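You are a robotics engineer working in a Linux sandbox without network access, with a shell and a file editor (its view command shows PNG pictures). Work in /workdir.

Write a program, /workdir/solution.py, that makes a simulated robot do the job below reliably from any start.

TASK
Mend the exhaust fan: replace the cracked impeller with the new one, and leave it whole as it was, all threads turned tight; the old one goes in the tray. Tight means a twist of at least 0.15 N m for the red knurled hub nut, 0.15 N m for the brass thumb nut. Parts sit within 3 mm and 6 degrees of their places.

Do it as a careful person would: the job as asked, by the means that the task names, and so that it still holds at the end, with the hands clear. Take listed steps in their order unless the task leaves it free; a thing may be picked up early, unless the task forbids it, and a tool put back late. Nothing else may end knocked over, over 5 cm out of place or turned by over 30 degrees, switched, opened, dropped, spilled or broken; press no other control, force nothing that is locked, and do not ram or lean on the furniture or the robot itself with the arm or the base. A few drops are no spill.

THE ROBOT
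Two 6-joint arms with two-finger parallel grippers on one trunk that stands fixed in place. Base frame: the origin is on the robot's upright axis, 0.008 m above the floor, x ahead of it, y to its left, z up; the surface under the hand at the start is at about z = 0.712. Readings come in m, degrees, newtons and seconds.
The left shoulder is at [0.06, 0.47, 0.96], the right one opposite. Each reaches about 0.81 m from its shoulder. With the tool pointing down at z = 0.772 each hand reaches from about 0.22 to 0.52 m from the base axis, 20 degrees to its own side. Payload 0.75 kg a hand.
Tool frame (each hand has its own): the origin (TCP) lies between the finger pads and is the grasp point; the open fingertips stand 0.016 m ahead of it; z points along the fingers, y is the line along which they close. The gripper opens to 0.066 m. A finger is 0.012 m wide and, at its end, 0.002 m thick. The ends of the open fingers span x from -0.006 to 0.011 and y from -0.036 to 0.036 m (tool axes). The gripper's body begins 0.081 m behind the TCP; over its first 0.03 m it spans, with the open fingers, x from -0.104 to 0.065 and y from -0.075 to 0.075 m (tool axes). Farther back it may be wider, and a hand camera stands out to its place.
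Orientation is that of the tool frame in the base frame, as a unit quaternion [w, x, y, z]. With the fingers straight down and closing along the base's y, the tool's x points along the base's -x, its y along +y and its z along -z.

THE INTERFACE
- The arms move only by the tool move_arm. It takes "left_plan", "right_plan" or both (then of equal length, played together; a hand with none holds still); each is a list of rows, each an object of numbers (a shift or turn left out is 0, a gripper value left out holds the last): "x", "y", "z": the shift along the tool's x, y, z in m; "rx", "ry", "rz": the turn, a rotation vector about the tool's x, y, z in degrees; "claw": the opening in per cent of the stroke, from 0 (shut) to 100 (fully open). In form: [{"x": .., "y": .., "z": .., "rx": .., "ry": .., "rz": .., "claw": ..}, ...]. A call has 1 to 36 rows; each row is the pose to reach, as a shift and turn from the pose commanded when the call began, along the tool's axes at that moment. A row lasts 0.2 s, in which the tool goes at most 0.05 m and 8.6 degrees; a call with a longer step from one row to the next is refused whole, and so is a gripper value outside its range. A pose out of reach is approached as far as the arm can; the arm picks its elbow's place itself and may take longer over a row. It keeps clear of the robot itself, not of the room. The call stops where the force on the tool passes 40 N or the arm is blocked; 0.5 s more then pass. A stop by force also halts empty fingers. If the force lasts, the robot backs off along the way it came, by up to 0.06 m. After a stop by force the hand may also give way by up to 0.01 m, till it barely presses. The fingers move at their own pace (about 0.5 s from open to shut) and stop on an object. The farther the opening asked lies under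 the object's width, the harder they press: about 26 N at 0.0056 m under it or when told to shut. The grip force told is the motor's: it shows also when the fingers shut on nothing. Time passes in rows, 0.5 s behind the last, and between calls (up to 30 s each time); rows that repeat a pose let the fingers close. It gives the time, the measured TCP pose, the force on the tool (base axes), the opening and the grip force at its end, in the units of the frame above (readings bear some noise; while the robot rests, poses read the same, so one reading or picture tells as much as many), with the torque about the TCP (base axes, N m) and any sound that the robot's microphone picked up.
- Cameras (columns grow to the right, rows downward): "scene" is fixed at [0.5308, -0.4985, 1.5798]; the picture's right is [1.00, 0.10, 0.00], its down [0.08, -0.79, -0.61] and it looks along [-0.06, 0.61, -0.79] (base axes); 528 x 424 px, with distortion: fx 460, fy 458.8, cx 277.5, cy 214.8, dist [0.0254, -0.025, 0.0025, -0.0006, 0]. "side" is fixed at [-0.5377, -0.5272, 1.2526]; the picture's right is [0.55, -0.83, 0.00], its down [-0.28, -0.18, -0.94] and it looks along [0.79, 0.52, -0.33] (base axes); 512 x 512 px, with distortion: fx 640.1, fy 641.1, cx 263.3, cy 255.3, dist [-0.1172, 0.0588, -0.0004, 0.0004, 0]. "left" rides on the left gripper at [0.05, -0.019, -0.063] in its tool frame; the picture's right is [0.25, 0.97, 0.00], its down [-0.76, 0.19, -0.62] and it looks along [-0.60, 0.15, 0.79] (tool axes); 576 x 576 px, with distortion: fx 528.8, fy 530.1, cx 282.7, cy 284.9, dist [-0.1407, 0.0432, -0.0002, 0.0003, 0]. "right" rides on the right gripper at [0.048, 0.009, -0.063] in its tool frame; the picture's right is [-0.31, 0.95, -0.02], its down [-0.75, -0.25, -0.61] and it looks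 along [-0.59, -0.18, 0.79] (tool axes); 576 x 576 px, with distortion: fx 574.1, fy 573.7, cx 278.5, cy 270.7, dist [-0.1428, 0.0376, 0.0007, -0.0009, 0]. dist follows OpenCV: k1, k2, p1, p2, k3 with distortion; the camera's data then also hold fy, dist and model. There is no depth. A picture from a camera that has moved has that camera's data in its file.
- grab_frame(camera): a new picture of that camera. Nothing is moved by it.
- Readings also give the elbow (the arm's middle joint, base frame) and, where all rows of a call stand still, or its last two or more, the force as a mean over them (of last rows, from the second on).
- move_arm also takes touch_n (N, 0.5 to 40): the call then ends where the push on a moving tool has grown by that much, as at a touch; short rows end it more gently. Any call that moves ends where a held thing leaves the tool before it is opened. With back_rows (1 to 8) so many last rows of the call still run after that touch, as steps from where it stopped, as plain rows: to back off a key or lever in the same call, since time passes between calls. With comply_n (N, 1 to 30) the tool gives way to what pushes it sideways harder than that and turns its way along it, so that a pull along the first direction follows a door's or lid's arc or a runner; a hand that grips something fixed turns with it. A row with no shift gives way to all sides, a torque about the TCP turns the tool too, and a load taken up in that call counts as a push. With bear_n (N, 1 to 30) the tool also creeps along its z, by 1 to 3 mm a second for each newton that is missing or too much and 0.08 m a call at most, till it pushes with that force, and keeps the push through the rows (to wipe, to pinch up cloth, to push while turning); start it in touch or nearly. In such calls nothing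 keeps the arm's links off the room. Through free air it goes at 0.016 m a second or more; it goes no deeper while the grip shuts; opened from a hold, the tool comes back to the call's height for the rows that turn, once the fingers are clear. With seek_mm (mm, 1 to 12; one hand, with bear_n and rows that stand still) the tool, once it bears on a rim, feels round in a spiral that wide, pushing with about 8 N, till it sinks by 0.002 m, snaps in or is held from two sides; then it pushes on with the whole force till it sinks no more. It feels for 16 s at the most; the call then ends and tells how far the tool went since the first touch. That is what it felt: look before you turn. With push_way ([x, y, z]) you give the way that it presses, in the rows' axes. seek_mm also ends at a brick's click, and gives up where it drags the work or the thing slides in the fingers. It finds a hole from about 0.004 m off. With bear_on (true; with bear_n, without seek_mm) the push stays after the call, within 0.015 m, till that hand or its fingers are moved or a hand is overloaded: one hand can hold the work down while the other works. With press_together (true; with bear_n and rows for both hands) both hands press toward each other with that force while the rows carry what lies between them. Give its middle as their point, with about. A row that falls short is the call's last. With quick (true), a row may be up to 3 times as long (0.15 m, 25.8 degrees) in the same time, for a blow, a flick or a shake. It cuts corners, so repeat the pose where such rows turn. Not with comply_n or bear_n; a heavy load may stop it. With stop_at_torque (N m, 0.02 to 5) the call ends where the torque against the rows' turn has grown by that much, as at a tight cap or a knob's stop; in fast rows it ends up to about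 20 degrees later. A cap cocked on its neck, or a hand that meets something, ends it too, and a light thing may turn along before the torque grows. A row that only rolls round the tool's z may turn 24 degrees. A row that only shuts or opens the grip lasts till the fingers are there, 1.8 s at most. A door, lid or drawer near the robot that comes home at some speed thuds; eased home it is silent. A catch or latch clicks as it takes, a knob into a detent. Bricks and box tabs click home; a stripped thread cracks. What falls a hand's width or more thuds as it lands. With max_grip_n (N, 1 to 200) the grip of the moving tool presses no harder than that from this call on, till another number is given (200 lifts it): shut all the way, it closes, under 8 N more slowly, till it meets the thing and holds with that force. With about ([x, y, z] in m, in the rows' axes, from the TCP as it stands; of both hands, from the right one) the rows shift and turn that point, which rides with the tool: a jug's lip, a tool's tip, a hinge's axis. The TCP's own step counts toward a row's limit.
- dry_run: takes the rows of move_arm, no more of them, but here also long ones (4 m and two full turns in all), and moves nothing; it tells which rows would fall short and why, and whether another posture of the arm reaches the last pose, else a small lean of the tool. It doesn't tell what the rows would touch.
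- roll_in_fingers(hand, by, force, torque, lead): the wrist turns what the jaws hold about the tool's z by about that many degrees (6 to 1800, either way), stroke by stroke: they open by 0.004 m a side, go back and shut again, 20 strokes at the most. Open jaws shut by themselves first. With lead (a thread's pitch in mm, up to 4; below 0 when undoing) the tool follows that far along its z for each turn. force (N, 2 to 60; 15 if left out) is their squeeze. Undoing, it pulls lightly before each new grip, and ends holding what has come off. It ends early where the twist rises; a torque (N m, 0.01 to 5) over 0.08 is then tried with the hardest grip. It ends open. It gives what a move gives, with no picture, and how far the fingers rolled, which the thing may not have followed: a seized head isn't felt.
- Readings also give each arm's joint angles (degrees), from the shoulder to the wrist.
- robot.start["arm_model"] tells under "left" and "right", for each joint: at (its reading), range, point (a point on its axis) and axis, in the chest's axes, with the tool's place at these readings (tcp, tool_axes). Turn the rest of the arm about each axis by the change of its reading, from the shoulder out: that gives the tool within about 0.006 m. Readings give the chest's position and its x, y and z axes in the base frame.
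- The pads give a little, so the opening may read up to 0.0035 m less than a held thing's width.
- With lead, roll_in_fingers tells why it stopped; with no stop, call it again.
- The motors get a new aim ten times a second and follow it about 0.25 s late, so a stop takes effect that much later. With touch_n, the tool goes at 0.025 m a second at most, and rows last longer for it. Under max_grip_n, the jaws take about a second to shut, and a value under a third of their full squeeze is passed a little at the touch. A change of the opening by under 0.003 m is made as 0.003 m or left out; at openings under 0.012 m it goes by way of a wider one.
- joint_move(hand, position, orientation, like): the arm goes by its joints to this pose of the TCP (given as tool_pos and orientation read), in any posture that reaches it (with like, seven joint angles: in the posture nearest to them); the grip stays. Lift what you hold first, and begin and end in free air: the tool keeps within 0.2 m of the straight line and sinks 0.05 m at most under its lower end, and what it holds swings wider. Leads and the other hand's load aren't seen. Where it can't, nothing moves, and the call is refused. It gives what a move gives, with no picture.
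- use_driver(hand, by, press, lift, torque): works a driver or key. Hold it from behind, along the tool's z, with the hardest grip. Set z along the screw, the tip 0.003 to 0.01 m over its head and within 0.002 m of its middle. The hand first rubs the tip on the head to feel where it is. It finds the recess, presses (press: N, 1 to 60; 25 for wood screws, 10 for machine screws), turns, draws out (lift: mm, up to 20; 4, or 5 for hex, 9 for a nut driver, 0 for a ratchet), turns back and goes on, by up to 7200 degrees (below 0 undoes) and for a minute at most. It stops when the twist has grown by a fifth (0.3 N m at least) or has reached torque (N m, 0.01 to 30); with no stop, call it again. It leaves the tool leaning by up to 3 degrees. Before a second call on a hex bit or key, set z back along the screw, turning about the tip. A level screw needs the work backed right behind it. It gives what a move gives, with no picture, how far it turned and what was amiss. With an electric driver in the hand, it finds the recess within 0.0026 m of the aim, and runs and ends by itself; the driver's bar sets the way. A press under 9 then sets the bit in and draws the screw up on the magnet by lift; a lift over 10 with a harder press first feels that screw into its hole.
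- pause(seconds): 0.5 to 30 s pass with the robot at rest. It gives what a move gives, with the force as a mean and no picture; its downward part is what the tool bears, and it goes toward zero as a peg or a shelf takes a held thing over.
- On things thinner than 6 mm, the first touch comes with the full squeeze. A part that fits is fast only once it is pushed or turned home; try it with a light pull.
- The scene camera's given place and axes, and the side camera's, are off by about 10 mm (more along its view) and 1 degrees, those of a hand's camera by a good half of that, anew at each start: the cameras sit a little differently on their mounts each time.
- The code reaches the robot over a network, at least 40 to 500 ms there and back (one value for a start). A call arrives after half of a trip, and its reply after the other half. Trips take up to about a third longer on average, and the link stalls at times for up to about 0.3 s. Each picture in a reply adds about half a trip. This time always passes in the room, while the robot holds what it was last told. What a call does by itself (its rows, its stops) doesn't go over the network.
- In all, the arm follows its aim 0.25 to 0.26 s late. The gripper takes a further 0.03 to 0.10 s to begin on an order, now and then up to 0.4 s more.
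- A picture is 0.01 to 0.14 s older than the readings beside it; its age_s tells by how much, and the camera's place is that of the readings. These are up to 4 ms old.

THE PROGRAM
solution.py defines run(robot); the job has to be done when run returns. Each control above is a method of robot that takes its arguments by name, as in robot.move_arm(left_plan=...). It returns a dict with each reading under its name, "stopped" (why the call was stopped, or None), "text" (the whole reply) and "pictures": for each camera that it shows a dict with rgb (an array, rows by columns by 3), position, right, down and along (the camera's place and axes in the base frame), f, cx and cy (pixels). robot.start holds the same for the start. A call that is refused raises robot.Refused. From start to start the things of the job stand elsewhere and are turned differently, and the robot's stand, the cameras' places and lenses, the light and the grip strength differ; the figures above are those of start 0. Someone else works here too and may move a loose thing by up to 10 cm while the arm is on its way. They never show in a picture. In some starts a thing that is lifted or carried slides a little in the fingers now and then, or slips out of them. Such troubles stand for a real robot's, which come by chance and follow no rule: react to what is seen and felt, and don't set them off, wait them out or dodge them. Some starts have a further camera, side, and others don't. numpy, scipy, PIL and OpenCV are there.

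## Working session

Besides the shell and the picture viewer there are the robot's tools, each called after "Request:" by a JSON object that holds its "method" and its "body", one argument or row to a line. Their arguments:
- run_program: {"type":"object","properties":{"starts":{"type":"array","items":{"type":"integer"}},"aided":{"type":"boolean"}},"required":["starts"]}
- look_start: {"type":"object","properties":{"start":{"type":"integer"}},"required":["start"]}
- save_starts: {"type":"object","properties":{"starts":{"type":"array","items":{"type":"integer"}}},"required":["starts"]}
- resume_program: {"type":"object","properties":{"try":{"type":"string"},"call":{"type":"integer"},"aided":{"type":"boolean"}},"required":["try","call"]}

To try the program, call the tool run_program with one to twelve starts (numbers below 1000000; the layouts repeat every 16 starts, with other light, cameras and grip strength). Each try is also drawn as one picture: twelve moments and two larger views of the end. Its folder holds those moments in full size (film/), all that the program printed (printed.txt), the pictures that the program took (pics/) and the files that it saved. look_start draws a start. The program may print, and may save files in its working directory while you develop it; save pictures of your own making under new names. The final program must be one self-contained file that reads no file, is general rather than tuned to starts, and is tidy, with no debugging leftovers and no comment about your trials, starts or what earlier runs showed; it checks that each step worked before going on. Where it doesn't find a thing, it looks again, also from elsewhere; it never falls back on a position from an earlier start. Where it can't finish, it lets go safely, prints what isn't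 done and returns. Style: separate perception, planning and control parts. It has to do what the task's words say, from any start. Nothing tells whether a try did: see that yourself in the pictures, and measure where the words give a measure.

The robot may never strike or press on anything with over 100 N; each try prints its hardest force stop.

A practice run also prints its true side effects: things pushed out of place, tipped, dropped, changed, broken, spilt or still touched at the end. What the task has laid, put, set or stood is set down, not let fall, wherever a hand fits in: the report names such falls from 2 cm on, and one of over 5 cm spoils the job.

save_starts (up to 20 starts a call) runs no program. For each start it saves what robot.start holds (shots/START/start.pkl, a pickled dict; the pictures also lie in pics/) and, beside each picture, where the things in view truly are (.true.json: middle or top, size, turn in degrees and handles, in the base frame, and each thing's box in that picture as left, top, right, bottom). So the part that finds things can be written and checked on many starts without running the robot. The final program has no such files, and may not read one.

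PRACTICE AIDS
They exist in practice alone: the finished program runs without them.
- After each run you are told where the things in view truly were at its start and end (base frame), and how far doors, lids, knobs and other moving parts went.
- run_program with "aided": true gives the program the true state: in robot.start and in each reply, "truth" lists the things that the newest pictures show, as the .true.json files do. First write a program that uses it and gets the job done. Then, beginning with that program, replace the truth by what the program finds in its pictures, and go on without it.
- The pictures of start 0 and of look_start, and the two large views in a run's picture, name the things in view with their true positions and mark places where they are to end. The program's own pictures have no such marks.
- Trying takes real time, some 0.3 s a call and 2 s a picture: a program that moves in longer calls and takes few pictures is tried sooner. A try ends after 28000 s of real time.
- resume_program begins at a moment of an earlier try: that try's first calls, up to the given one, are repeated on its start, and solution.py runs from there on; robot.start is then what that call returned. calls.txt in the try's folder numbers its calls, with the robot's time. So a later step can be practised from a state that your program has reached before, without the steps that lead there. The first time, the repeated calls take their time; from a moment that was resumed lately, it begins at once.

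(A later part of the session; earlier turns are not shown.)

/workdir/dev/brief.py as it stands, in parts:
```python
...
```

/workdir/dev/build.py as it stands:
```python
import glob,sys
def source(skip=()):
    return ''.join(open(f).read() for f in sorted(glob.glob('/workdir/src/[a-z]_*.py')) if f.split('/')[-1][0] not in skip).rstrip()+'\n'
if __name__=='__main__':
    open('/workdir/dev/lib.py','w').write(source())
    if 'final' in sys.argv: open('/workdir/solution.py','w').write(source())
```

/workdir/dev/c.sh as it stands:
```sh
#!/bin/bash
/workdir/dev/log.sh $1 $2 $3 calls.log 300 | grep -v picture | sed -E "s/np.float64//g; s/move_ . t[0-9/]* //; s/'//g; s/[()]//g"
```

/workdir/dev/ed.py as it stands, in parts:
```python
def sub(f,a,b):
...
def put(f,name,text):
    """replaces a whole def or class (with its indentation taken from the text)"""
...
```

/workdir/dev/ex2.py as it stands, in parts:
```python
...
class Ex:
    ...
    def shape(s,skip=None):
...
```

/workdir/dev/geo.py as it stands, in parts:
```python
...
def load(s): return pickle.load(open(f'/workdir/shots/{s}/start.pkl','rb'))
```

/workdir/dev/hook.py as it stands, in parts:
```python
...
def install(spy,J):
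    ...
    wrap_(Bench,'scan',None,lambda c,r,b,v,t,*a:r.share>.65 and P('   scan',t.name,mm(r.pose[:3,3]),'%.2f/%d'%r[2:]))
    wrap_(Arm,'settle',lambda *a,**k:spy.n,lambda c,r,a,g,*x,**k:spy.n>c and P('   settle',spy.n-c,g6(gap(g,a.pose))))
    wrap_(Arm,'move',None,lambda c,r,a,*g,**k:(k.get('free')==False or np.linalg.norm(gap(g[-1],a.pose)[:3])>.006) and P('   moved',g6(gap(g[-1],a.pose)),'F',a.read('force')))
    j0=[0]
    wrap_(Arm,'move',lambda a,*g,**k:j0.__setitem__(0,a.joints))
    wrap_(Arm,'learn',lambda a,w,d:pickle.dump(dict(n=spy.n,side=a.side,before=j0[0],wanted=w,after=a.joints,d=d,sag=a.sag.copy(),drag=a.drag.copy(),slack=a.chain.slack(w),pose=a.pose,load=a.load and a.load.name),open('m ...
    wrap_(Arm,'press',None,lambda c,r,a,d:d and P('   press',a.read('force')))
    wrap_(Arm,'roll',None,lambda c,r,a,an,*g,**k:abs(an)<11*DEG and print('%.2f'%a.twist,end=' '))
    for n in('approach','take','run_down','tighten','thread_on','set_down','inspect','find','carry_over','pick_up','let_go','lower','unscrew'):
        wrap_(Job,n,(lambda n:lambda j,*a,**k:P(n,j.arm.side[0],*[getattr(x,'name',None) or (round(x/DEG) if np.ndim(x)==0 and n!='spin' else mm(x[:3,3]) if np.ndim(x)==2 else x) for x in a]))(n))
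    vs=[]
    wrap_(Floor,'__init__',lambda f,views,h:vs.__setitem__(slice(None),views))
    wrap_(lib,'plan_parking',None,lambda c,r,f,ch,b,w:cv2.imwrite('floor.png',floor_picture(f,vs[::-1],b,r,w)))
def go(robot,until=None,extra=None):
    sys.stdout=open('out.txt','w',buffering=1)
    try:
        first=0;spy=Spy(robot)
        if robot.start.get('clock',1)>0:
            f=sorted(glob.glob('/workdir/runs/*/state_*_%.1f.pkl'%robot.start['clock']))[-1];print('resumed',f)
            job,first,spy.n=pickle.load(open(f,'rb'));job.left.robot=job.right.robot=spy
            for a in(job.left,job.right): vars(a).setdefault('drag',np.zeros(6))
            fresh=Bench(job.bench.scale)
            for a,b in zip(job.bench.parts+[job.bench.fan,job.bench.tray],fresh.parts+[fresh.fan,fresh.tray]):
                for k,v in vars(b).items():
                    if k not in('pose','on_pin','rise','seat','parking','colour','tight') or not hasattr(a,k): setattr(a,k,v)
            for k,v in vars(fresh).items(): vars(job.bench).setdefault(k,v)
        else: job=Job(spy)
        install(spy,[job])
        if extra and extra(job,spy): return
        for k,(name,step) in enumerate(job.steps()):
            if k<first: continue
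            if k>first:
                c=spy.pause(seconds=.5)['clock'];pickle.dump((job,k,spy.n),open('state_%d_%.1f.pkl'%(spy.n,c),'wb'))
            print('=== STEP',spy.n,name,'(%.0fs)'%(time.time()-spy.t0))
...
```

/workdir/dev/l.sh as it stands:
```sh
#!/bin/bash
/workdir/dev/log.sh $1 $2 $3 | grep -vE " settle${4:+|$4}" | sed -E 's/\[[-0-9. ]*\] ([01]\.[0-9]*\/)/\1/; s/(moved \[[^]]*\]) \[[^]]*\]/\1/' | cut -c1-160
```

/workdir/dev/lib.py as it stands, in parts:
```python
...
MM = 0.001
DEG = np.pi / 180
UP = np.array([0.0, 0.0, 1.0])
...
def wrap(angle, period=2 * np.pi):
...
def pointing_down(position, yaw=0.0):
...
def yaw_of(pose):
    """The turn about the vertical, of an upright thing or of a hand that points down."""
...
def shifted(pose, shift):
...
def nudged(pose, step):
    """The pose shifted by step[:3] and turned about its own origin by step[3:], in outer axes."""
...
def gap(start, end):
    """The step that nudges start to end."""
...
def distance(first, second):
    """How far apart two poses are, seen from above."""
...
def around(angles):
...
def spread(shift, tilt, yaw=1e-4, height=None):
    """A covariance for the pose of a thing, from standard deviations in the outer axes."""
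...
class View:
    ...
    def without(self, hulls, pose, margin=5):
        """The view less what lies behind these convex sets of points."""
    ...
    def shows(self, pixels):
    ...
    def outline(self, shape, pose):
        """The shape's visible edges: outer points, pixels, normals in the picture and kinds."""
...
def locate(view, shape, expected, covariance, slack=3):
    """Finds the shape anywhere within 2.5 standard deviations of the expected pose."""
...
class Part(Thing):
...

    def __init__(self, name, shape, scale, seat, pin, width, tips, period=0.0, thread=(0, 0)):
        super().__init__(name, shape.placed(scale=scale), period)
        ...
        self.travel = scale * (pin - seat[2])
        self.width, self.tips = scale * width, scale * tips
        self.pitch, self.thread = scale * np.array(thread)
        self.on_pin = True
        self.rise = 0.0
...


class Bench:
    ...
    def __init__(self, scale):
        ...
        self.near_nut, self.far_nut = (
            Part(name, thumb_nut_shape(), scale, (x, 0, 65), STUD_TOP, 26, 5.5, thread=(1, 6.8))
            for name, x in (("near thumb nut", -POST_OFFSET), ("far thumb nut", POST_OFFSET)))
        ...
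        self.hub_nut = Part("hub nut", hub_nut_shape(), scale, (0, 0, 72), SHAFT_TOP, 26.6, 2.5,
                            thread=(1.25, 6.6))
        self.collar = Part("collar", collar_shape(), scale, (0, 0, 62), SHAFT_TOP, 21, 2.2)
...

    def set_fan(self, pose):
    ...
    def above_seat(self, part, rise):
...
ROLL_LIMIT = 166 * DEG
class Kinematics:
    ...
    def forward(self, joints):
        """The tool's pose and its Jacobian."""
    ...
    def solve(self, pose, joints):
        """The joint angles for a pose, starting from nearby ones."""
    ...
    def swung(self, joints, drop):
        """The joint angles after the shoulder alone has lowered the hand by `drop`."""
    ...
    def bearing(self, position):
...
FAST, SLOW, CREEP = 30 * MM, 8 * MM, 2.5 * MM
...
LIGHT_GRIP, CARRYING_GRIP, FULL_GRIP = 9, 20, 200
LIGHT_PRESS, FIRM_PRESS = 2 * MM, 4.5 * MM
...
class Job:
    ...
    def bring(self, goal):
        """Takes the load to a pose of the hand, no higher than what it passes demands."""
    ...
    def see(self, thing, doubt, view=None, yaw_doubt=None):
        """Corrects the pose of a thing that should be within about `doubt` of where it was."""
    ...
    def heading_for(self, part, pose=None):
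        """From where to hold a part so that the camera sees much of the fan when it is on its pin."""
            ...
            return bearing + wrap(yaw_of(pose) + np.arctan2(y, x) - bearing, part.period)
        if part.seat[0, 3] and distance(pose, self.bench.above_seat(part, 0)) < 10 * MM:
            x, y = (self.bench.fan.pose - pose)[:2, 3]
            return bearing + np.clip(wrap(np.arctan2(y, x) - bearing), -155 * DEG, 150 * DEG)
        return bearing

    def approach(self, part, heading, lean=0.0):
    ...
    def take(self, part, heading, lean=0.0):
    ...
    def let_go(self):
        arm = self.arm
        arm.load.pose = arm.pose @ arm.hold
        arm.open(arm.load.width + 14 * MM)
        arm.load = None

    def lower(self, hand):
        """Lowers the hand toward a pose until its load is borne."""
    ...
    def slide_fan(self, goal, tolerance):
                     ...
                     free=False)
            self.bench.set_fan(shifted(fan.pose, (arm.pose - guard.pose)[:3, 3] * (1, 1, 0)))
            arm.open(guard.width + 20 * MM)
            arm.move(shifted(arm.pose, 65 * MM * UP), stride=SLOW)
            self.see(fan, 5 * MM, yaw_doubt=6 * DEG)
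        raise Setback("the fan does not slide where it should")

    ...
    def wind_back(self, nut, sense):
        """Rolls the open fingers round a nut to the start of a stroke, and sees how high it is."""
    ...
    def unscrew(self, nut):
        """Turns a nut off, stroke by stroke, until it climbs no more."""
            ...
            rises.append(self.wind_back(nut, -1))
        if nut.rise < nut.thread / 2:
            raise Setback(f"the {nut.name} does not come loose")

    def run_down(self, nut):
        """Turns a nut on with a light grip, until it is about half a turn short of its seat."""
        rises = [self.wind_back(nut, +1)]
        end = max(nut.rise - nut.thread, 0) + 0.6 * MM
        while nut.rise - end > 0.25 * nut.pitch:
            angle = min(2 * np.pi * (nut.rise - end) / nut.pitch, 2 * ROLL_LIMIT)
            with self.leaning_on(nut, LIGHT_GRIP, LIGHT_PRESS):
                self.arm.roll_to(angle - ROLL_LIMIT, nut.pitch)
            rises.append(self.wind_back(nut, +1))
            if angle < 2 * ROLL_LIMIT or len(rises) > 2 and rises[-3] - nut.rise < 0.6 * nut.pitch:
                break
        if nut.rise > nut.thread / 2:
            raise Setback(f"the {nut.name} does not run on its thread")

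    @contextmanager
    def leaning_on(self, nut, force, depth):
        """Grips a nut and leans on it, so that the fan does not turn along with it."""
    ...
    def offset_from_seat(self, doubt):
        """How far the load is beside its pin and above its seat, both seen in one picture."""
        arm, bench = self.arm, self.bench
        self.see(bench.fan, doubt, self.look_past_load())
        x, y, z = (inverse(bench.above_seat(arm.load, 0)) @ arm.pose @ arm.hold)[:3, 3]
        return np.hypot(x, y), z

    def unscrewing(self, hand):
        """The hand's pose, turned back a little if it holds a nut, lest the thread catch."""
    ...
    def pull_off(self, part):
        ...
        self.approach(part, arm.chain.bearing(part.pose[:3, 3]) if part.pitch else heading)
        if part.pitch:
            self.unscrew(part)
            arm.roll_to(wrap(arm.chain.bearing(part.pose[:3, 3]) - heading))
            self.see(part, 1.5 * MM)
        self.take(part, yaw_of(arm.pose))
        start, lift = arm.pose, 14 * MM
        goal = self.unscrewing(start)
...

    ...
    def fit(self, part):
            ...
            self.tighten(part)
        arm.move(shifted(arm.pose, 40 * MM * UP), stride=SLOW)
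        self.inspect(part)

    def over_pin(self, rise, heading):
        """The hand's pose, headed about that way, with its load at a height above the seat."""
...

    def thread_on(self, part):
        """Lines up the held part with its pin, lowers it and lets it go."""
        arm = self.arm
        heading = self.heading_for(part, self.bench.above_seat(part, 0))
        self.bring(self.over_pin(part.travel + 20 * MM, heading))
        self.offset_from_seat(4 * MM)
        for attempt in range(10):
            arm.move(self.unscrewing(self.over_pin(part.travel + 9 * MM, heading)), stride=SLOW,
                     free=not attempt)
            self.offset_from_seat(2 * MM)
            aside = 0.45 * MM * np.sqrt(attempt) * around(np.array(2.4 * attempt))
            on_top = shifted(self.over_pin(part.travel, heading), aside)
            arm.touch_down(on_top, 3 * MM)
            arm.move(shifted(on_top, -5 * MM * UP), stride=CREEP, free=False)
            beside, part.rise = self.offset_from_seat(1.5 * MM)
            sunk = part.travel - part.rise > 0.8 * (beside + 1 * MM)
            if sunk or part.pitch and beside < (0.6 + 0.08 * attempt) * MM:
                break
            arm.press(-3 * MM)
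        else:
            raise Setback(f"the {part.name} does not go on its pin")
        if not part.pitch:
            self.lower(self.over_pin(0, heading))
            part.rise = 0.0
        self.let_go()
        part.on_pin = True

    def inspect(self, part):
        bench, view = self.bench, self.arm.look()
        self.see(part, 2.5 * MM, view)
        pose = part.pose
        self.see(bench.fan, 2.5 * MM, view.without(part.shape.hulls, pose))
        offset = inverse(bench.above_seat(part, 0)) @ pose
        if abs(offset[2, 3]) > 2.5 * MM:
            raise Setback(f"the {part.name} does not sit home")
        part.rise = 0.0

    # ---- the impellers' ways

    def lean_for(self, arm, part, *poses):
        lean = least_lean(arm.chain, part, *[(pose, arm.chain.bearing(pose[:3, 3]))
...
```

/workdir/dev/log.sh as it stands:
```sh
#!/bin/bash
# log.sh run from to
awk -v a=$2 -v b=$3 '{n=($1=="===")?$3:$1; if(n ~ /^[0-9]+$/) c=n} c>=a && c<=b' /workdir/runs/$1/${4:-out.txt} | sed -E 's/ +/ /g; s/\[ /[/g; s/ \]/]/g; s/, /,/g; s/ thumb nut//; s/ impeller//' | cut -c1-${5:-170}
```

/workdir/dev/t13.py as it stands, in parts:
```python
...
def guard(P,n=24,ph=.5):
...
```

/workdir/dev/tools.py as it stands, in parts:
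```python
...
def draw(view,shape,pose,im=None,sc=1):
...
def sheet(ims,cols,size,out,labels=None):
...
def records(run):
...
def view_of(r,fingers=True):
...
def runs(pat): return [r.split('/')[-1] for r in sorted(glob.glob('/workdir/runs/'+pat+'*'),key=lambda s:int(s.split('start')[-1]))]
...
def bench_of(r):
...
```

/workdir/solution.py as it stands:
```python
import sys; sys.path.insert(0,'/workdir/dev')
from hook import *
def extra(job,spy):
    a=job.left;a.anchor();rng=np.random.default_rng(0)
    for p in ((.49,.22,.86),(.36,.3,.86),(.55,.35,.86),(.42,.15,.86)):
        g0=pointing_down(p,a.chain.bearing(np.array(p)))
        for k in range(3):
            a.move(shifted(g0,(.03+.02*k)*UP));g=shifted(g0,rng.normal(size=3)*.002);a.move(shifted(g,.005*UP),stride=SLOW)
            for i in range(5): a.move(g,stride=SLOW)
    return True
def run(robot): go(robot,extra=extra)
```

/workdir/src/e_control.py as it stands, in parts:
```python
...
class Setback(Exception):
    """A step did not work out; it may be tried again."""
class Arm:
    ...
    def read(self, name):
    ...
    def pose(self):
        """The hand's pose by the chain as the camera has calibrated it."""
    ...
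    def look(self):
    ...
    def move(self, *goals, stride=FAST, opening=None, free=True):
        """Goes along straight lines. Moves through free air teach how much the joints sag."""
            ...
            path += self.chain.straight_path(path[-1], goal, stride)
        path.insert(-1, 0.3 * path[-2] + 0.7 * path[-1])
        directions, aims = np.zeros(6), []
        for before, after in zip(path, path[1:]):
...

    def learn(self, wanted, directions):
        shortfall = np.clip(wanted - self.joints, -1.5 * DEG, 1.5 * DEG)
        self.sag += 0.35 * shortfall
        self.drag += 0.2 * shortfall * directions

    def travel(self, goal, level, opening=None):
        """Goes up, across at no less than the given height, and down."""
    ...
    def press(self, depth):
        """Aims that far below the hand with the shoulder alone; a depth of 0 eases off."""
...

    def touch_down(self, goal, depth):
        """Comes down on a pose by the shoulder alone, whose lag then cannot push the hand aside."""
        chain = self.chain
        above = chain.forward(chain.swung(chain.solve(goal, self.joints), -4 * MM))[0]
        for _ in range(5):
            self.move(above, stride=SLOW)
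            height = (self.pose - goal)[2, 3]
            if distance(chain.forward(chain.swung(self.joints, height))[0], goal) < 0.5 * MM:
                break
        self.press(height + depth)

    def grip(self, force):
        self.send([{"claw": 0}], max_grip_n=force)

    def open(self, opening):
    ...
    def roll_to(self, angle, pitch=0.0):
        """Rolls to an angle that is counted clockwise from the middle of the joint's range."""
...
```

```bash
cd /workdir && python - <<'E'
import sys;sys.path.insert(0,'dev')
from ed import *
put('e','learn','''
    def learn(self, wanted, directions):
        shortfall = np.clip(wanted - self.joints, -1.5 * DEG, 1.5 * DEG)
        self.sag += 0.3 * shortfall
        self.drag += 0.12 * shortfall * directions
''')
sub('e','''        path.insert(-1, 0.3 * path[-2] + 0.7 * path[-1])
''','''        self.follow(path, opening, free)

    def trim(self, shift):
        """Shifts the hand a little sideways by the wrist alone, which is finer than the arm."""
        jacobian = self.chain.forward(self.joints)[1]
        step = np.linalg.solve(jacobian[[0, 1, 5], 3:], np.r_[shift[:2], 0])
        self.follow([self.joints, self.joints + np.r_[0, 0, 0, step]])

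    def follow(self, path, opening=None, free=True):
        path.insert(-1, 0.3 * path[-2] + 0.7 * path[-1])
''')
put('e','settle','''
    def settle(self, goal, tolerance=0.8 * MM):
        """Corrects until the readings show the goal; heights count half."""
        for _ in range(4):
            miss = (goal - self.pose)[:3, 3]
            if abs(miss[2]) > 1.6 * tolerance or np.linalg.norm(miss[:2]) > 2.5 * MM:
                self.move(goal, stride=SLOW)
            elif np.linalg.norm(miss[:2]) > tolerance:
                self.trim(miss)
''')
put('e','touch_down','''
    def touch_down(self, goal, depth):
        """Comes down on a pose by the shoulder alone, whose lag then cannot push the hand aside."""
        chain = self.chain
        above = chain.forward(chain.swung(chain.solve(goal, self.joints), -4.5 * MM))[0]
        self.move(above, stride=SLOW)
        self.settle(above, 1.8 * MM)
        for tolerance in np.linspace(0.35, 0.85, 7) * MM:
            landing = chain.forward(chain.swung(self.joints, (self.pose - goal)[2, 3]))[0]
            if distance(landing, goal) < tolerance:
                break
            self.trim((goal - landing)[:3, 3])
        self.press((self.pose - goal)[2, 3] + depth)
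''')
put('f','thread_on','''
    def thread_on(self, part):
        """Lines up the held part with its pin, lowers it and lets it go."""
        arm = self.arm
        heading = self.heading_for(part, self.bench.above_seat(part, 0))
        self.bring(self.over_pin(part.travel + 20 * MM, heading))
        self.offset_from_seat(4 * MM)
        for attempt in range(10):
            arm.move(self.unscrewing(self.over_pin(part.travel + 9 * MM, heading)), stride=SLOW,
                     free=not attempt)
            self.offset_from_seat(2 * MM)
            aside = 0.4 * MM * np.sqrt(attempt) * around(np.array(2.4 * attempt))
            if self.enter(part, shifted(self.over_pin(part.travel, heading), aside)):
                break
            arm.press(-3 * MM)
        else:
            raise Setback(f"the {part.name} does not go on its pin")
        if not part.pitch:
            self.lower(self.over_pin(0, heading))
            part.rise = 0.0
        self.let_go()
        part.on_pin = True

    def enter(self, part, on_top):
        """Sets the load on the top of its pin; tells whether it went on."""
        arm = self.arm
        arm.touch_down(on_top, 3 * MM)
        play = min(part.travel - part.thread, 5 * MM)
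        if play > 2 * MM:
            arm.move(shifted(on_top, -play * UP), stride=CREEP, free=False)
        beside, part.rise = self.offset_from_seat(1.5 * MM)
        sunk = part.travel - part.rise > 1.5 * MM + beside
        return part.pitch and beside < 1.6 * MM and self.draws_in(part) or sunk

    def draws_in(self, nut):
        """Turns a held nut on, as far as the wrist goes; tells whether the thread drew it down."""
        arm = self.arm
        arm.press(FIRM_PRESS)
        start, height = arm.joints[5], arm.pose[2, 3]
        arm.roll_to(ROLL_LIMIT, nut.pitch)
        print('drew', round((height - arm.pose[2, 3]) / MM, 2))
        if height - arm.pose[2, 3] > 0.55 * nut.pitch:
            return True
        arm.roll_to(-start, nut.pitch)
        return False
''')
sub('f','''        arm.load.pose = arm.pose @ arm.hold
        arm.open(''','''        arm.load.pose = arm.pose @ arm.hold
        arm.press(0)
        arm.open(''')
sub('f','''        if part.seat[0, 3] and distance(pose, self.bench.above_seat(part, 0)) < 10 * MM:
            x, y = (self.bench.fan.pose - pose)[:2, 3]
            return bearing + np.clip(wrap(np.arctan2(y, x) - bearing), -155 * DEG, 150 * DEG)
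        return bearing
''','''        if not part.pitch or distance(pose, self.bench.above_seat(part, 0)) > 10 * MM:
            return bearing
        if part is self.bench.hub_nut:
            return bearing + 150 * DEG
        x, y = (self.bench.fan.pose - pose)[:2, 3]
        return bearing + np.clip(wrap(np.arctan2(y, x) - bearing), -150 * DEG, 150 * DEG)
''')
sub('f','''        if part.pitch:
            self.unscrew(part)
            arm.roll_to(wrap(arm.chain.bearing(part.pose[:3, 3]) - heading))
            self.see(part, 1.5 * MM)
        self.take(part, yaw_of(arm.pose))
''','''        if part.pitch:
            self.unscrew(part)
        self.take(part, yaw_of(arm.pose))
        if part.pitch:
            arm.roll_to(wrap(arm.chain.bearing(part.pose[:3, 3]) - heading))
''')
sub('f','''        if nut.rise < nut.thread / 2:
            raise Setback(f"the {nut.name} does not come loose")''','''        nut.thread += np.mean(rises[-2:]) - rises[0]
        if nut.thread < 2.5 * nut.pitch:
            raise Setback(f"the {nut.name} does not come loose")''')
sub('f','end = max(nut.rise - nut.thread, 0) + 0.6 * MM','end = 0.9 * MM')
sub('c','period=0.0, thread=(0, 0)):','period=0.0, pitch=0.0):')
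sub('c','''        self.width, self.tips = scale * width, scale * tips
        self.pitch, self.thread = scale * np.array(thread)
''','''        self.width, self.tips, self.pitch = scale * width, scale * tips, scale * pitch
        self.thread = 0.0
''')
sub('c','thread=(1, 6.8)','pitch=1')
sub('c','thread=(1.25, 6.6)','pitch=1.25')
sub('/workdir/dev/hook.py',"'parking','colour','tight')","'parking','colour','tight','thread')")
open('dev/wrapper.py','w').write('''import sys; sys.path.insert(0,'/workdir/dev')
from hook import go
def run(robot): go(robot)
''')
E
for s in 1 5 9 13 14 15; do python dev/brief.py 022_start$s | grep "nut" | sed 's/o[0-9.]*,[0-9.]* //g' | cut -c1-220 | grep -v Setback; done
```

```text
74 take off the near thumb nut (182s) 0.4 0.1 unsc@80 -0.2 0.7 1.6 2.5 3.4 4.2 5.0 5.1 5.3 set_@131 
138 take off the far thumb nut (326s) 0.1 0.0 unsc@144 0.0 1.0 1.8 2.7 3.4 4.4 5.2 5.1 5.0 set_@198 
230 take off the hub nut (509s) 0.8 0.8 unsc@236 0.8 1.8 2.8 3.9 4.8 6.0 7.2 8.1 8.7 8.8 9.0 set_@298 
429 fit the hub nut (865s) pick@429 thre@437 run_@449 8.4 7.3 6.0 5.2 4.0 2.7 tigh@493 tw(33)[4 1 3 1 4 2 1 0 1] 1.4 tw(33)[2 -1 5 2 5 6 1 7 4] 0.3 tw(13)[7 5 0 -1 3 11 9 32 32] insp@589 0.1 
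689 fit the far thumb nut (1315s) pick@689 thre@701 run_@710 5.2 4.4 3.5 2.6 1.8 1.0 0.7 tigh@759 tw(28)[24 23 25 17 16 9 -3 35 44] insp@792 -0.0 
794 fit the near thumb nut (1528s) pick@794 thre@802 run_@813 4.5 3.5 2.8 1.6 0.9 0.4 tigh@857 tw(33)[0 2 0 0 5 3 5 2 4] -0.2 tw(24)[1 4 1 -1 8 20 25 32 28] insp@925 -0.3 
54 take off the near thumb nut (144s) -0.3 -0.3 unsc@60 -0.1 0.7 1.4 2.3 3.0 4.0 4.7 5.4 5.4 5.5 set_@118 
125 take off the far thumb nut (313s) 0.2 -0.5 unsc@131 -0.5 0.5 1.0 2.1 2.8 3.8 4.8 5.3 5.3 5.3 set_@196 
228 take off the hub nut (518s) 1.0 0.6 unsc@234 0.8 1.6 2.8 3.6 4.7 6.2 7.2 8.0 8.1 8.3 set_@294 
442 fit the hub nut (919s) pick@442 thre@451 run_@462 7.8 7.2 5.5 4.7 3.6 2.4 2.0 tigh@513 tw(33)[4 1 6 3 4 2 7 5 6] 1.2 tw(20)[4 6 -3 -1 10 16 10 30 38] insp@577 1.2 
612 fit the far thumb nut (1235s) pick@612 thre@621 run_@687 6.2 6.2 4.8 4.0 3.1 2.4 1.5 0.9 
779 fit the near thumb nut (1578s) pick@779 thre@788 run_@806 4.8 tw(1)[-3] 5.0 4.0 3.2 2.4 1.6 0.6 tigh@858 tw(33)[4 -4 1 1 2 5 2 0 3] -0.4 tw(24)[-2 0 2 5 8 21 19 31 29] insp@926 -0.3 
113 take off the near thumb nut (252s) -0.2 -0.3 unsc@119 -0.3 0.6 1.4 2.1 3.1 3.9 4.7 5.5 5.6 5.7 5.9 set_@182 
189 take off the far thumb nut (430s) -0.1 -0.2 unsc@195 -0.2 0.6 1.3 2.4 3.1 4.0 4.5 5.6 5.9 6.0 6.1 set_@260 
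291 take off the hub nut (647s) 0.8 0.3 unsc@297 0.7 1.3 2.6 3.5 4.7 5.5 6.9 6.5 6.7 set_@352 
479 fit the hub nut (978s) pick@479 thre@488 run_@499 6.8 5.7 4.6 3.5 2.4 1.1 tigh@538 tw(31)[3 2 1 -1 5 23 22 28 35] insp@574 0.6 
604 fit the far thumb nut (1208s) pick@604 thre@612 run_@625 6.8 6.1 5.2 4.4 3.6 2.7 1.8 1.1 tigh@682 tw(16)[5 0 5 5 10 24 26 31 34] insp@703 1.0 
705 fit the near thumb nut (1431s) pick@705 thre@713 run_@722 4.9 3.9 2.9 2.2 1.5 0.7 tigh@766 tw(33)[3 4 5 2 8 1 9 4 7] -0.5 tw(33)[3 5 5 10 -1 -4 5 0 8] -1.3 tw(13)[8 4 6 2 12 20 25 31 34] insp@863 -1.0 
74 take off the near thumb nut (177s) 0.2 -0.2 unsc@80 -0.5 0.7 1.4 2.2 2.8 3.7 4.6 5.5 6.0 5.9 6.1 set_@141 
148 take off the far thumb nut (344s) -0.2 -0.4 unsc@154 -0.4 0.3 1.3 1.7 2.8 3.8 4.5 5.3 5.9 5.9 5.9 set_@219 
250 take off the hub nut (548s) 0.5 0.1 unsc@256 0.2 1.5 2.3 3.4 4.7 5.4 6.9 7.1 7.2 7.0 set_@312 
427 fit the hub nut (856s) pick@427 thre@435 run_@467 7.2 6.1 5.0 3.9 2.8 1.8 tigh@507 tw(33)[4 4 2 4 7 8 3 6 2] 0.3 tw(18)[1 6 1 1 3 11 22 34 32] insp@569 0.6 
593 fit the far thumb nut (1144s) pick@593 thre@605 run_@617 6.6 5.8 4.8 3.6 3.1 2.6 1.4 0.9 tigh@678 tw(33)[8 3 0 0 6 2 4 2 1] -0.0 tw(8)[-1 10 19 23 24 27 29 34] insp@730 0.2 
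732 fit the near thumb nut (1421s) pick@732 thre@741 run_@750 6.3 5.4 4.5 3.5 2.9 2.1 1.1 0.6 tigh@806 tw(35)[-1 2 1 4 5 17 18 25 33] insp@846 0.4 
69 take off the near thumb nut (189s) -0.4 -0.5 unsc@75 -0.8 0.1 1.1 1.9 2.5 3.5 4.2 4.2 4.3 set_@131 
138 take off the far thumb nut (345s) 0.3 -0.1 unsc@144 0.1 1.5 1.7 2.7 3.6 4.2 4.9 4.7 5.0 set_@211 
243 take off the hub nut (548s) 0.1 -0.0 unsc@249 -0.0 0.8 1.8 3.0 4.3 5.6 6.4 7.0 6.6 7.1 set_@309 
469 fit the hub nut (942s) pick@469 thre@480 
869 fit the far thumb nut (1679s) pick@869 thre@877 
1007 fit the near thumb nut (1947s) pick@1007 thre@1019 run_@1029 4.1 3.2 2.6 1.8 0.9 0.8 tigh@1071 tw(33)[-1 7 1 7 6 6 -2 7 1] -0.3 tw(23)[4 4 13 8 19 27 26 32 28] insp@1140 -0.4 
86 take off the near thumb nut (200s) -0.0 -0.7 unsc@92 -0.6 0.2 1.1 1.8 2.7 3.5 4.3 5.2 5.2 5.1 5.2 set_@159 
167 take off the far thumb nut (379s) -0.1 0.1 unsc@173 -0.2 0.7 1.4 2.1 3.2 4.1 4.8 5.5 5.9 5.7 5.9 set_@249 
281 take off the hub nut (619s) 0.2 -0.1 unsc@287 -0.4 0.8 1.7 2.8 4.1 4.6 5.9 5.7 6.0 6.5 set_@346 
490 fit the hub nut (992s) pick@490 thre@498 
685 fit the far thumb nut (1372s) pick@685 thre@693 run_@713 6.6 5.9 5.2 4.1 3.2 2.3 1.8 0.7 tigh@779 tw(6)[13 8 12 26 33 37] insp@790 1.0 
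792 fit the near thumb nut (1592s) pick@792 thre@802 run_@818 5.1 4.0 3.0 2.5 1.2 0.7 tigh@864 tw(33)[6 2 1 6 1 1 5 1 7] -0.2 tw(33)[8 5 3 4 0 3 3 4 2] -0.8 tw(8)[6 2 4 8 23 27 31 36] insp@958 -0.7 
```

```bash
cd /workdir && python - <<'E'
import sys;sys.path.insert(0,'dev')
from ed import *
put('f','run_down','''
    def run_down(self, nut):
        """Turns a nut on with a light grip, until it is about half a turn short of its seat."""
        rises = [self.wind_back(nut, +1)]
        while (left := nut.thread - nut.engaged - 0.6 * MM) > 0.25 * nut.pitch:
            with self.leaning_on(nut, LIGHT_GRIP, LIGHT_PRESS):
                self.arm.roll_to(min(2 * np.pi * left / nut.pitch - ROLL_LIMIT, ROLL_LIMIT), nut.pitch)
            rises.append(self.wind_back(nut, +1))
            nut.engaged += rises[-2] - rises[-1]
            if left < nut.pitch or len(rises) > 2 and rises[-3] - nut.rise < 0.6 * nut.pitch:
                break
        if nut.rise > 3.5 * MM:
            raise Setback(f"the {nut.name} does not run on its thread")
''')
sub('c',"        self.thread = 0.0\n","        self.thread = self.engaged = 0.0\n")
sub('f','''        if height - arm.pose[2, 3] > 0.55 * nut.pitch:
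''','''        if height - arm.pose[2, 3] > 0.55 * nut.pitch:
            nut.engaged = nut.pitch * (start - arm.joints[5]) / (2 * np.pi)
''')
sub('f','''        arm.touch_down(on_top, 3 * MM)
''','''        arm.touch_down(on_top, 3 * MM)
        part.engaged = 0.0
''')
sub('f','''        arm.move(shifted(arm.pose, 40 * MM * UP), stride=SLOW)
        self.inspect(part)''','''        self.inspect(part)''')
sub('f','''        bench, view = self.bench, self.arm.look()
        self.see(part, 2.5 * MM, view)''','''        arm, bench = self.arm, self.bench
        above = shifted(arm.pose, 40 * MM * UP)
        arm.move(above, pointing_down(above[:3, 3], self.heading_for(part)), stride=SLOW)
        view = arm.look()
        self.see(part, 2.5 * MM, view)''')
sub('f','''            self.bench.set_fan(shifted(fan.pose, (arm.pose - guard.pose)[:3, 3] * (1, 1, 0)))
''','''            x, y, turned = *(arm.pose - guard.pose)[:2, 3], gap(start, goal)[5]
            self.bench.set_fan(nudged(fan.pose, np.r_[x, y, 0, 0, 0, turned / 2]))
''')
sub('f',"yaw_doubt=6 * DEG)","yaw_doubt=6 * DEG + abs(turned) / 5)")
sub('/workdir/dev/hook.py',"        install(spy,[job])\n","        install(spy,[job])\n        if os.path.exists('/tmp/patch.py'): exec(open('/tmp/patch.py').read())\n")
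open('/tmp/patch.py','w').write("job.bench.hub_nut.thread=.0083;job.left.sag[:]=0;job.bench.near_nut.thread=job.bench.far_nut.thread=.005")
E
python dev/build.py; cp dev/wrapper.py solution.py
```

```text
(no output)
```

Request:
{"method": "resume_program", "body": {
  "try": "022_start0",
  "call": 471,
  "aided": true
}}

```text
start 0: the program ran to its end; ended at 1641 s after 338 calls; force stops 0; side effects: none; picture: runs/025_start0/film.png
truly, at the start (base frame, m): new impeller middle [0.441, 0.078, 0.727], turned 40.0 degrees; brass collar middle [0.526, 0.205, 0.778], turned -118.0 degrees; wire guard middle [0.526, 0.205, 0.798], turned -73.0 degrees; red knurled hub nut middle [0.526, 0.205, 0.793], turned -118.0 degrees; brass thumb nut middle [0.497, 0.299, 0.785], turned -118.0 degrees; brass thumb nut middle [0.556, 0.11, 0.785], turned -118.0 degrees; cracked impeller middle [0.525, 0.202, 0.759], turned -118.0 degrees; fan scrap top [0.387, -0.118, 0.716], turned -81.0 degrees; green exhaust fan middle [0.526, 0.205, 0.753], turned -118.0 degrees; tray middle [0.387, -0.118, 0.722], turned -81.0 degrees; batten holder middle [0.579, -0.122, 0.733], turned -103.0 degrees; see-through carrier bag middle [0.59, -0.179, 0.77]
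truly, at the end (base frame, m): new impeller middle [0.526, 0.208, 0.759], turned 26.0 degrees; brass collar middle [0.523, 0.207, 0.778], turned -117.0 degrees; wire guard middle [0.523, 0.206, 0.798], turned -72.0 degrees; red knurled hub nut middle [0.523, 0.206, 0.793], turned 72.0 degrees; brass thumb nut middle [0.493, 0.301, 0.785], turned -120.0 degrees; brass thumb nut middle [0.553, 0.112, 0.785], turned -46.0 degrees; cracked impeller middle [0.386, -0.122, 0.731], turned -117.0 degrees; fan scrap top [0.387, -0.118, 0.716], turned -81.0 degrees; lead's lamp holder middle [0.511, -0.362, 0.729], turned 114.0 degrees; lamp holder push bar middle [0.511, -0.365, 0.729], slid to -0.003 (shut -0.003, open 0.003); holder box middle [0.555, -0.504, 0.746], turned -103.0 degrees; fan plate box middle [0.551, -0.628, 0.769], turned -52.0 degrees; screw box middle [0.555, -0.259, 0.731], turned -97.0 degrees; green exhaust fan middle [0.523, 0.206, 0.753], turned -117.0 degrees; white cable coil middle [0.548, -0.631, 0.734], turned -102.0 degrees; white carrier bag middle [0.65, -0.59, 0.777]
truly, parts that move: lamp holder push bar slides from -3 (shut) to 3 (open) mm: -3 at the start, -3 to -3 on the way, -3 at the end
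```

```bash
cd /workdir && python dev/brief.py 025_start0 | cut -c1-300; bash dev/l.sh 025_start0 482 520 | cut -c1-120 | head -40
```

```text
resumed /workdir/runs/022_start0/state_471_1024.5.pkl 
471 fit the hub nut (0s) pick@471 thre@479 o2.6,27.9 o0.6,18.4 o0.3,7.4 
drew 1.37 run_@491 6.5 5.3 4.3 2.9 2.0 0.9 -0.1 tigh@540 tw(2)[39 39] insp@546 0.1 
549 fit the guard (176s) pick@549 
Setback: the guard is not where it was. <554 find l guard> <556 scan guard [508.4 516.  709.6] 0.80/242> pick@556 thre@564 o1.3,35.8 o1.,24.9 o0.6,11.3 insp@579 0.0 
582 fit the far thumb nut (236s) pick@582 thre@590 o1.7,32.4 o0.2,19. o0.9,8.8 
drew 0.87 run_@606 6.2 5.4 4.5 3.6 3.4 tigh@637 tw(30)[20 23 24 24 18 12 9 29 29] insp@671 2.4 
675 fit the near thumb nut (482s) pick@675 thre@683 o2.3,28.7 o1.4,20.4 o0.8,9.7 
drew 1.99 run_@699 3.9 3.0 2.3 1.4 0.4 -0.1 tigh@741 tw(36)[5 12 19 19 13 13 9 11 34] -0.9 tw(3)[-8 37 45] insp@792 -0.2 
796 slide the fan back (786s) 
808 take the hands away (833s) 
FINISHED 
482 held [0.2 -0.8 0.1] 0.92/48 w22.9 F[1. -0.3 0.] T[491,226,811] y142 t1
482 see fan [-0.9 0.7 0.] 0.82/164 T[490,227,712] y-118 t0
482 offset [2.6 27.9] travel 9.6
484 held [-0.1 0. -0.2] 0.90/47 w22.9 F[-1.7 0.8 -0.5] T[490,228,802] y154 t0
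484 see fan [-0.3 -0.2 -0.1] 0.79/136 T[490,227,712] y-118 t0
484 offset [0.6 18.4] travel 9.6
486 press [-1.3 -0.1 2.4]
487 held [0.2 -0.1 0.2] 0.88/46 w22.9 F[-1.3 -0.1 2.4] T[490,228,791] y142 t0
487 see fan [-0.4 0.7 0.2] 0.78/108 T[490,228,712] y-118 t0
487 offset [0.3 7.4] travel 9.6
488 press [-3.6 2.7 5.2]
drew 1.37
489 let_go l
491 run_down l hub nut
493 see hub nut [0.1 0. 0.5] 0.78/74 T[489,228,790] y-173 t0 rise 6.53
496 press [-2.6 1.9 1.9]
501 see hub nut [-0.5 0. -1.2] 0.86/81 T[489,228,789] y-142 t0 rise 5.35
503 press [-2.3 0.4 6.3]
508 see hub nut [-0.5 0.2 -1.1] 0.81/77 T[488,228,787] y-114 t0 rise 4.26
511 press [-3. 0.9 2.3]
516 see hub nut [-0.8 0.5 -1.4] 0.75/71 T[488,229,786] y-84 t0 rise 2.88
518 press [-2. 1.3 5.4]
```

```bash
cd /workdir && bash dev/l.sh 025_start0 590 675 | cut -c1-220 ; bash dev/c.sh 025_start0 637 672 | cut -c1-130 | tail -24
```

```text
590 thread_on l far
593 held [-0.4 0.5 0.1] 0.96/44 w22.9 F[-0.1 0.3 -1.] T[486,374,712] y96 t0
593 see fan [0.6 0.4 -0.1] 0.81/167 T[485,229,712] y-118 t0
593 offset [1.7 32.4] travel 11.6
595 held [0.2 0. 0.1] 0.96/44 w22.9 F[5.1 -3.8 -1.7] T[486,374,712] y96 t0
595 see fan [-0.3 0.1 0.2] 0.79/114 T[485,229,712] y-118 t0
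595 offset [0.2 19.] travel 11.6
600 press [-1.1 0.2 1.2]
601 moved [-0.2 0.6 0.1] F [0.3 0. -2.3]
602 held [-0. -0. -0.] 0.96/44 w22.9 F[0.3 0. -2.3] T[486,374,712] y96 t0
602 see fan [-0.1 0.5 -3.4] 0.75/94 T[485,229,712] y-118 t0
602 offset [0.9 8.8] travel 11.6
603 press [3.2 -2.6 5.9]
drew 0.87
604 let_go l
606 run_down l far
608 see far [0. 0.2 -0.1] 0.90/69 T[512,135,780] y45 t0 rise 6.18
610 press [-5.4 4.4 1.3]
615 see far [0. 0.1 -0.8] 0.86/66 T[512,135,780] y74 t0 rise 5.41
617 press [0.4 -0.1 0.6]
622 see far [-0.9 0.2 -0.9] 0.92/71 T[512,135,779] y101 t0 rise 4.55
624 press [-1.3 0.8 1.3]
629 see far [-1.3 -0.2 -0.9] 0.83/64 T[510,135,778] y135 t0 rise 3.60
632 press [-3.6 1.8 4.2]
637 see far [-0.1 0. -0.2] 0.90/69 T[510,135,777] y170 t0 rise 3.42
637 tighten l far
639 press [2.8 -2. 12.3]
0.03 0.06 0.02 0.02 0.04 0.03 0.04 0.02 0.04 0.07 -0.01 0.06 0.01 0.03 0.03 0.02 -0.01 -0.02 0.09 0.06 0.15 0.20 0.23 0.24 0.24 0.18 0.12 0.09 0.29 0.29 671 ins
674 see far [-0.1 0.1 -1.] 0.89/68 T[510,135,776] y-48 t0 rise 2.42
674 see fan [-1.8 0.1 3.2] 0.75/193 T[483,230,712] y-119 t0
=== STEP 675 fit the near (482s)
675 pick_up l near -13 0
675 approach l near -13 0
649 1 {rz: 10.0} [510.5 132.7 796.9] j7 66.7 F [4.7,-3.6,10.6] Tz 0.07 w 24.4 26.5 
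650 1 {rz: 10.0} [510.4 132.7 796.9] j7 56.7 F [-1.8,1.3,6.7] Tz -0.01 w 24.4 25.8 
651 1 {rz: 10.0} [510.5 132.6 796.9] j7 46.8 F [3.8,-2.2,9.5] Tz 0.06 w 24.4 26.3 
652 1 {rz: 10.0} [510.5 132.5 796.8] j7 36.4 F [0.8,-0.1,10.6] Tz 0.01 w 24.4 26.1 
653 1 {rz: 10.0} [510.3 132.5 796.9] j7 26.5 F [-2.3,2.8,3.9] Tz 0.03 w 24.4 25.9 
654 1 {rz: 10.0} [510.4 132.4 796.8] j7 16.8 F [0.7,-0.8,1.8] Tz 0.03 w 24.4 25.5 
655 1 {rz: 10.0} [510.3 132.4 796.8] j7 7.0 F [0.9,-0.4,2.3] Tz 0.01 w 24.4 26.3 
656 1 {rz: 10.0} [510.3 132.3 796.8] j7 -3.2 F [0.4,-1.0,3.5] Tz -0.01 w 24.4 25.7 
657 1 {rz: 10.0} [510.3 132.3 796.7] j7 -13.2 F [0.5,-1.1,2.7] Tz -0.02 w 24.4 26.2 
658 1 {rz: 10.0} [510.3 132.3 796.7] j7 -23.3 F [4.1,-3.0,6.8] Tz 0.09 w 24.4 26.0 
659 1 {rz: 10.0} [510.3 132.2 796.6] j7 -33.0 F [2.8,-3.3,7.6] Tz 0.06 w 24.4 26.2 
660 1 {rz: 10.0} [510.3 132.2 796.5] j7 -42.7 F [3.3,-1.9,9.2] Tz 0.15 w 24.4 26.4 
661 1 {rz: 3.0} [510.3 132.2 796.5] j7 -45.6 F [2.2,-1.9,8.2] Tz 0.2 w 24.4 25.5 
662 1 {rz: 3.0} [510.3 132.2 796.5] j7 -48.3 F [1.6,-2.3,8.2] Tz 0.23 w 24.4 26.0 
663 1 {rz: 3.0} [510. 132.1 796.3] j7 -51.6 F [2.1,-3.2,6.6] Tz 0.24 w 24.4 26.4 
664 1 {rz: 3.0} [509.9 132.2 796.2] j7 -54.5 F [3.4,-2.3,5.1] Tz 0.24 w 24.4 26.5 
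665 1 {rz: 3.0} [509.9 132.4 796.] j7 -58.0 F [3.2,-2.3,6.3] Tz 0.18 w 24.4 26.0 
666 1 {rz: 3.0} [510. 132.6 795.8] j7 -60.9 F [3.3,-2.4,5.6] Tz 0.12 w 24.4 25.6 
667 1 {rz: 10.0} [510.6 133.6 795.6] j7 -71.0 F [4.7,-3.3,5.3] Tz 0.09 w 22.9 26.6 
668 1 {rz: 10.0} [510.8 134.4 795.4] j7 -80.1 F [5.0,-4.6,6.3] Tz 0.29 w 22.9 26.0 
669 1 {rz: 3.0} [510.5 134.6 795.4] j7 -83.4 F [-3.4,3.1,2.0] Tz 0.29 w 22.9 26.1 
670 2 {x: 1.5,y: 4.6,z: -15.6,rx: -1.5,rz: -1.3} [510.5 134.5 795.5] j7 -83.5 F [4.2,-3.0,0.2] Tz 0.06 w 22.9 25.9 
671 1 {claw: 56.9} [510.5 134.5 795.5] j7 -83.5 F [4.78,-3.73,-1.14] Tz -0.04 w 38.0 0.1 
672 25 {y: 4.2,z: -52.9,ry: -1.6,rz: -116.1} [510.1 134.5 838.6] j7 32.0 F [5.8,-5.2,-1.5] Tz -0.04 w 38.0 0.1 
```

```bash
cd /workdir/dev && cat t21.py; python t21.py 025_start0:595:602 && echo ok
```

```text
from tools import *
ims=[];lab=[]
for a in sys.argv[1:]:
  run,*ns=a.split(':')
  for r in records(run):
    if str(r['n']) not in ns: continue
    b,load,hold=bench_of(r)
    v=v2=view_of(r);im=None
    if load:
        f=locate(v,load.shape,r['pose']@hold,spread(1.5*MM,2*DEG,2*DEG if load.period else 1e-4),4);v2=v.without(load.shape.hulls,f.pose);im=draw(v,load.shape,f.pose)
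    g=locate(v2,b.assembly(),levelled(b.fan.pose),spread(3*MM,.5*DEG,1*DEG),4)
    im=draw(v2,b.assembly(),g.pose,im);cv2.drawContours(im,cv2.findContours(v.free,1,1)[0],-1,(255,128,0),1)
    ims.append(im);lab.append('%s %d %.2f/%d'%(run[-3:],r['n'],*g[2:]))
sheet(ims,3,440,'a.png',lab)
ok
```

View /workdir/v/a.png

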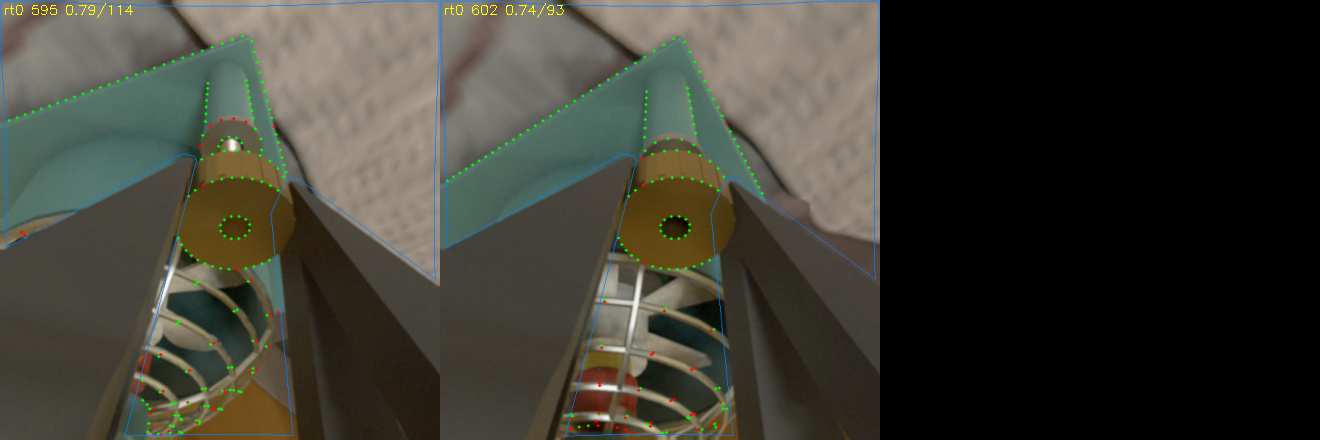

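```bash
cd /workdir/dev && rm /tmp/patch.py; cat > t32.py <<'E'
from tools import *
ims=[];lab=[]
for run in runs('022'):
  R=records(run);S=[r for r in R if r['state']]
  if not S: continue
  b=bench_of(S[0])[0];s=run[4:]+' survey:'
  for r in R:
    if r['state'] or r['n']<8: continue
    v=view_of(r)
    if v.shows(v.outline(b.tray.shape,b.tray.pose)[1]).sum()<80: continue
    f=locate(v,b.tray.shape,b.tray.pose,spread(12*MM,2*DEG,2*DEG,6*MM),5);s+=' %.2f/%d'%f[2:]
    if run.endswith('t9') and len(ims)<2: ims.append(draw(v,b.tray.shape,f.pose));lab.append(r['n'])
  s+=' held:'
  for r in S:
    b,load,hold=bench_of(r)
    if distance(b.tray.pose,r['pose']@(hold if hold is not None else np.eye(4)))<.04 and r['pose'][2,3]<.83:
      v=view_of(r)
      if load: v=v.without(load.shape.hulls,r['pose']@hold)
      f=locate(v,b.tray.shape,b.tray.pose,spread(5*MM,.5*DEG,2*DEG,2.5*MM),4);s+=' %s%.2f/%d'%('L' if load else '',*f[2:])
      if load and 2<=len(ims)<4: ims.append(draw(v,b.tray.shape,f.pose));lab.append(run)
  print(s)
sheet(ims,4,400,'a.png',lab)
E
python t32.py
```

```text
start0 survey: 0.84/89 0.91/127 0.79/110 0.85/119 0.86/120 0.95/74 held: L0.76/13 0.69/24
start1 survey: 0.84/118 0.90/126 0.75/85 0.83/68 0.64/89 0.89/125 0.82/98 0.78/109 held: L0.73/19 0.71/30
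start3 survey: 0.45/49 0.74/100 0.81/114 held: L0.70/21 0.80/32
start4 survey: 0.79/111 0.81/113 held: L0.78/36 0.68/41
start5 survey: 0.89/124 0.83/116 0.88/123 0.74/104 0.86/81 held: L0.89/16 0.63/24 0.78/43 0.84/31 0.87/26 L0.75/15 0.74/35
start6 survey: 0.76/93 0.88/94 0.82/97 0.92/72 0.98/90 held: L0.71/24 0.67/30
start9 survey: 0.63/58 0.99/87 0.78/74 0.98/88 held: L0.88/21 0.74/26
start13 survey: 0.89/124 0.84/83 0.78/93 0.75/61 0.92/129 0.86/120 0.78/101 0.75/91 held: L0.80/20 0.71/29
start14 survey: 0.76/107 0.90/126 0.85/119 held: L0.67/26 0.82/36
start15 survey: 0.85/79 0.75/105 0.60/63 0.89/124 0.90/112 0.87/122 0.94/68 0.86/80 held: L0.71/22 0.75/36 0.79/33 0.92/24 L0.91/21 0.73/27
```

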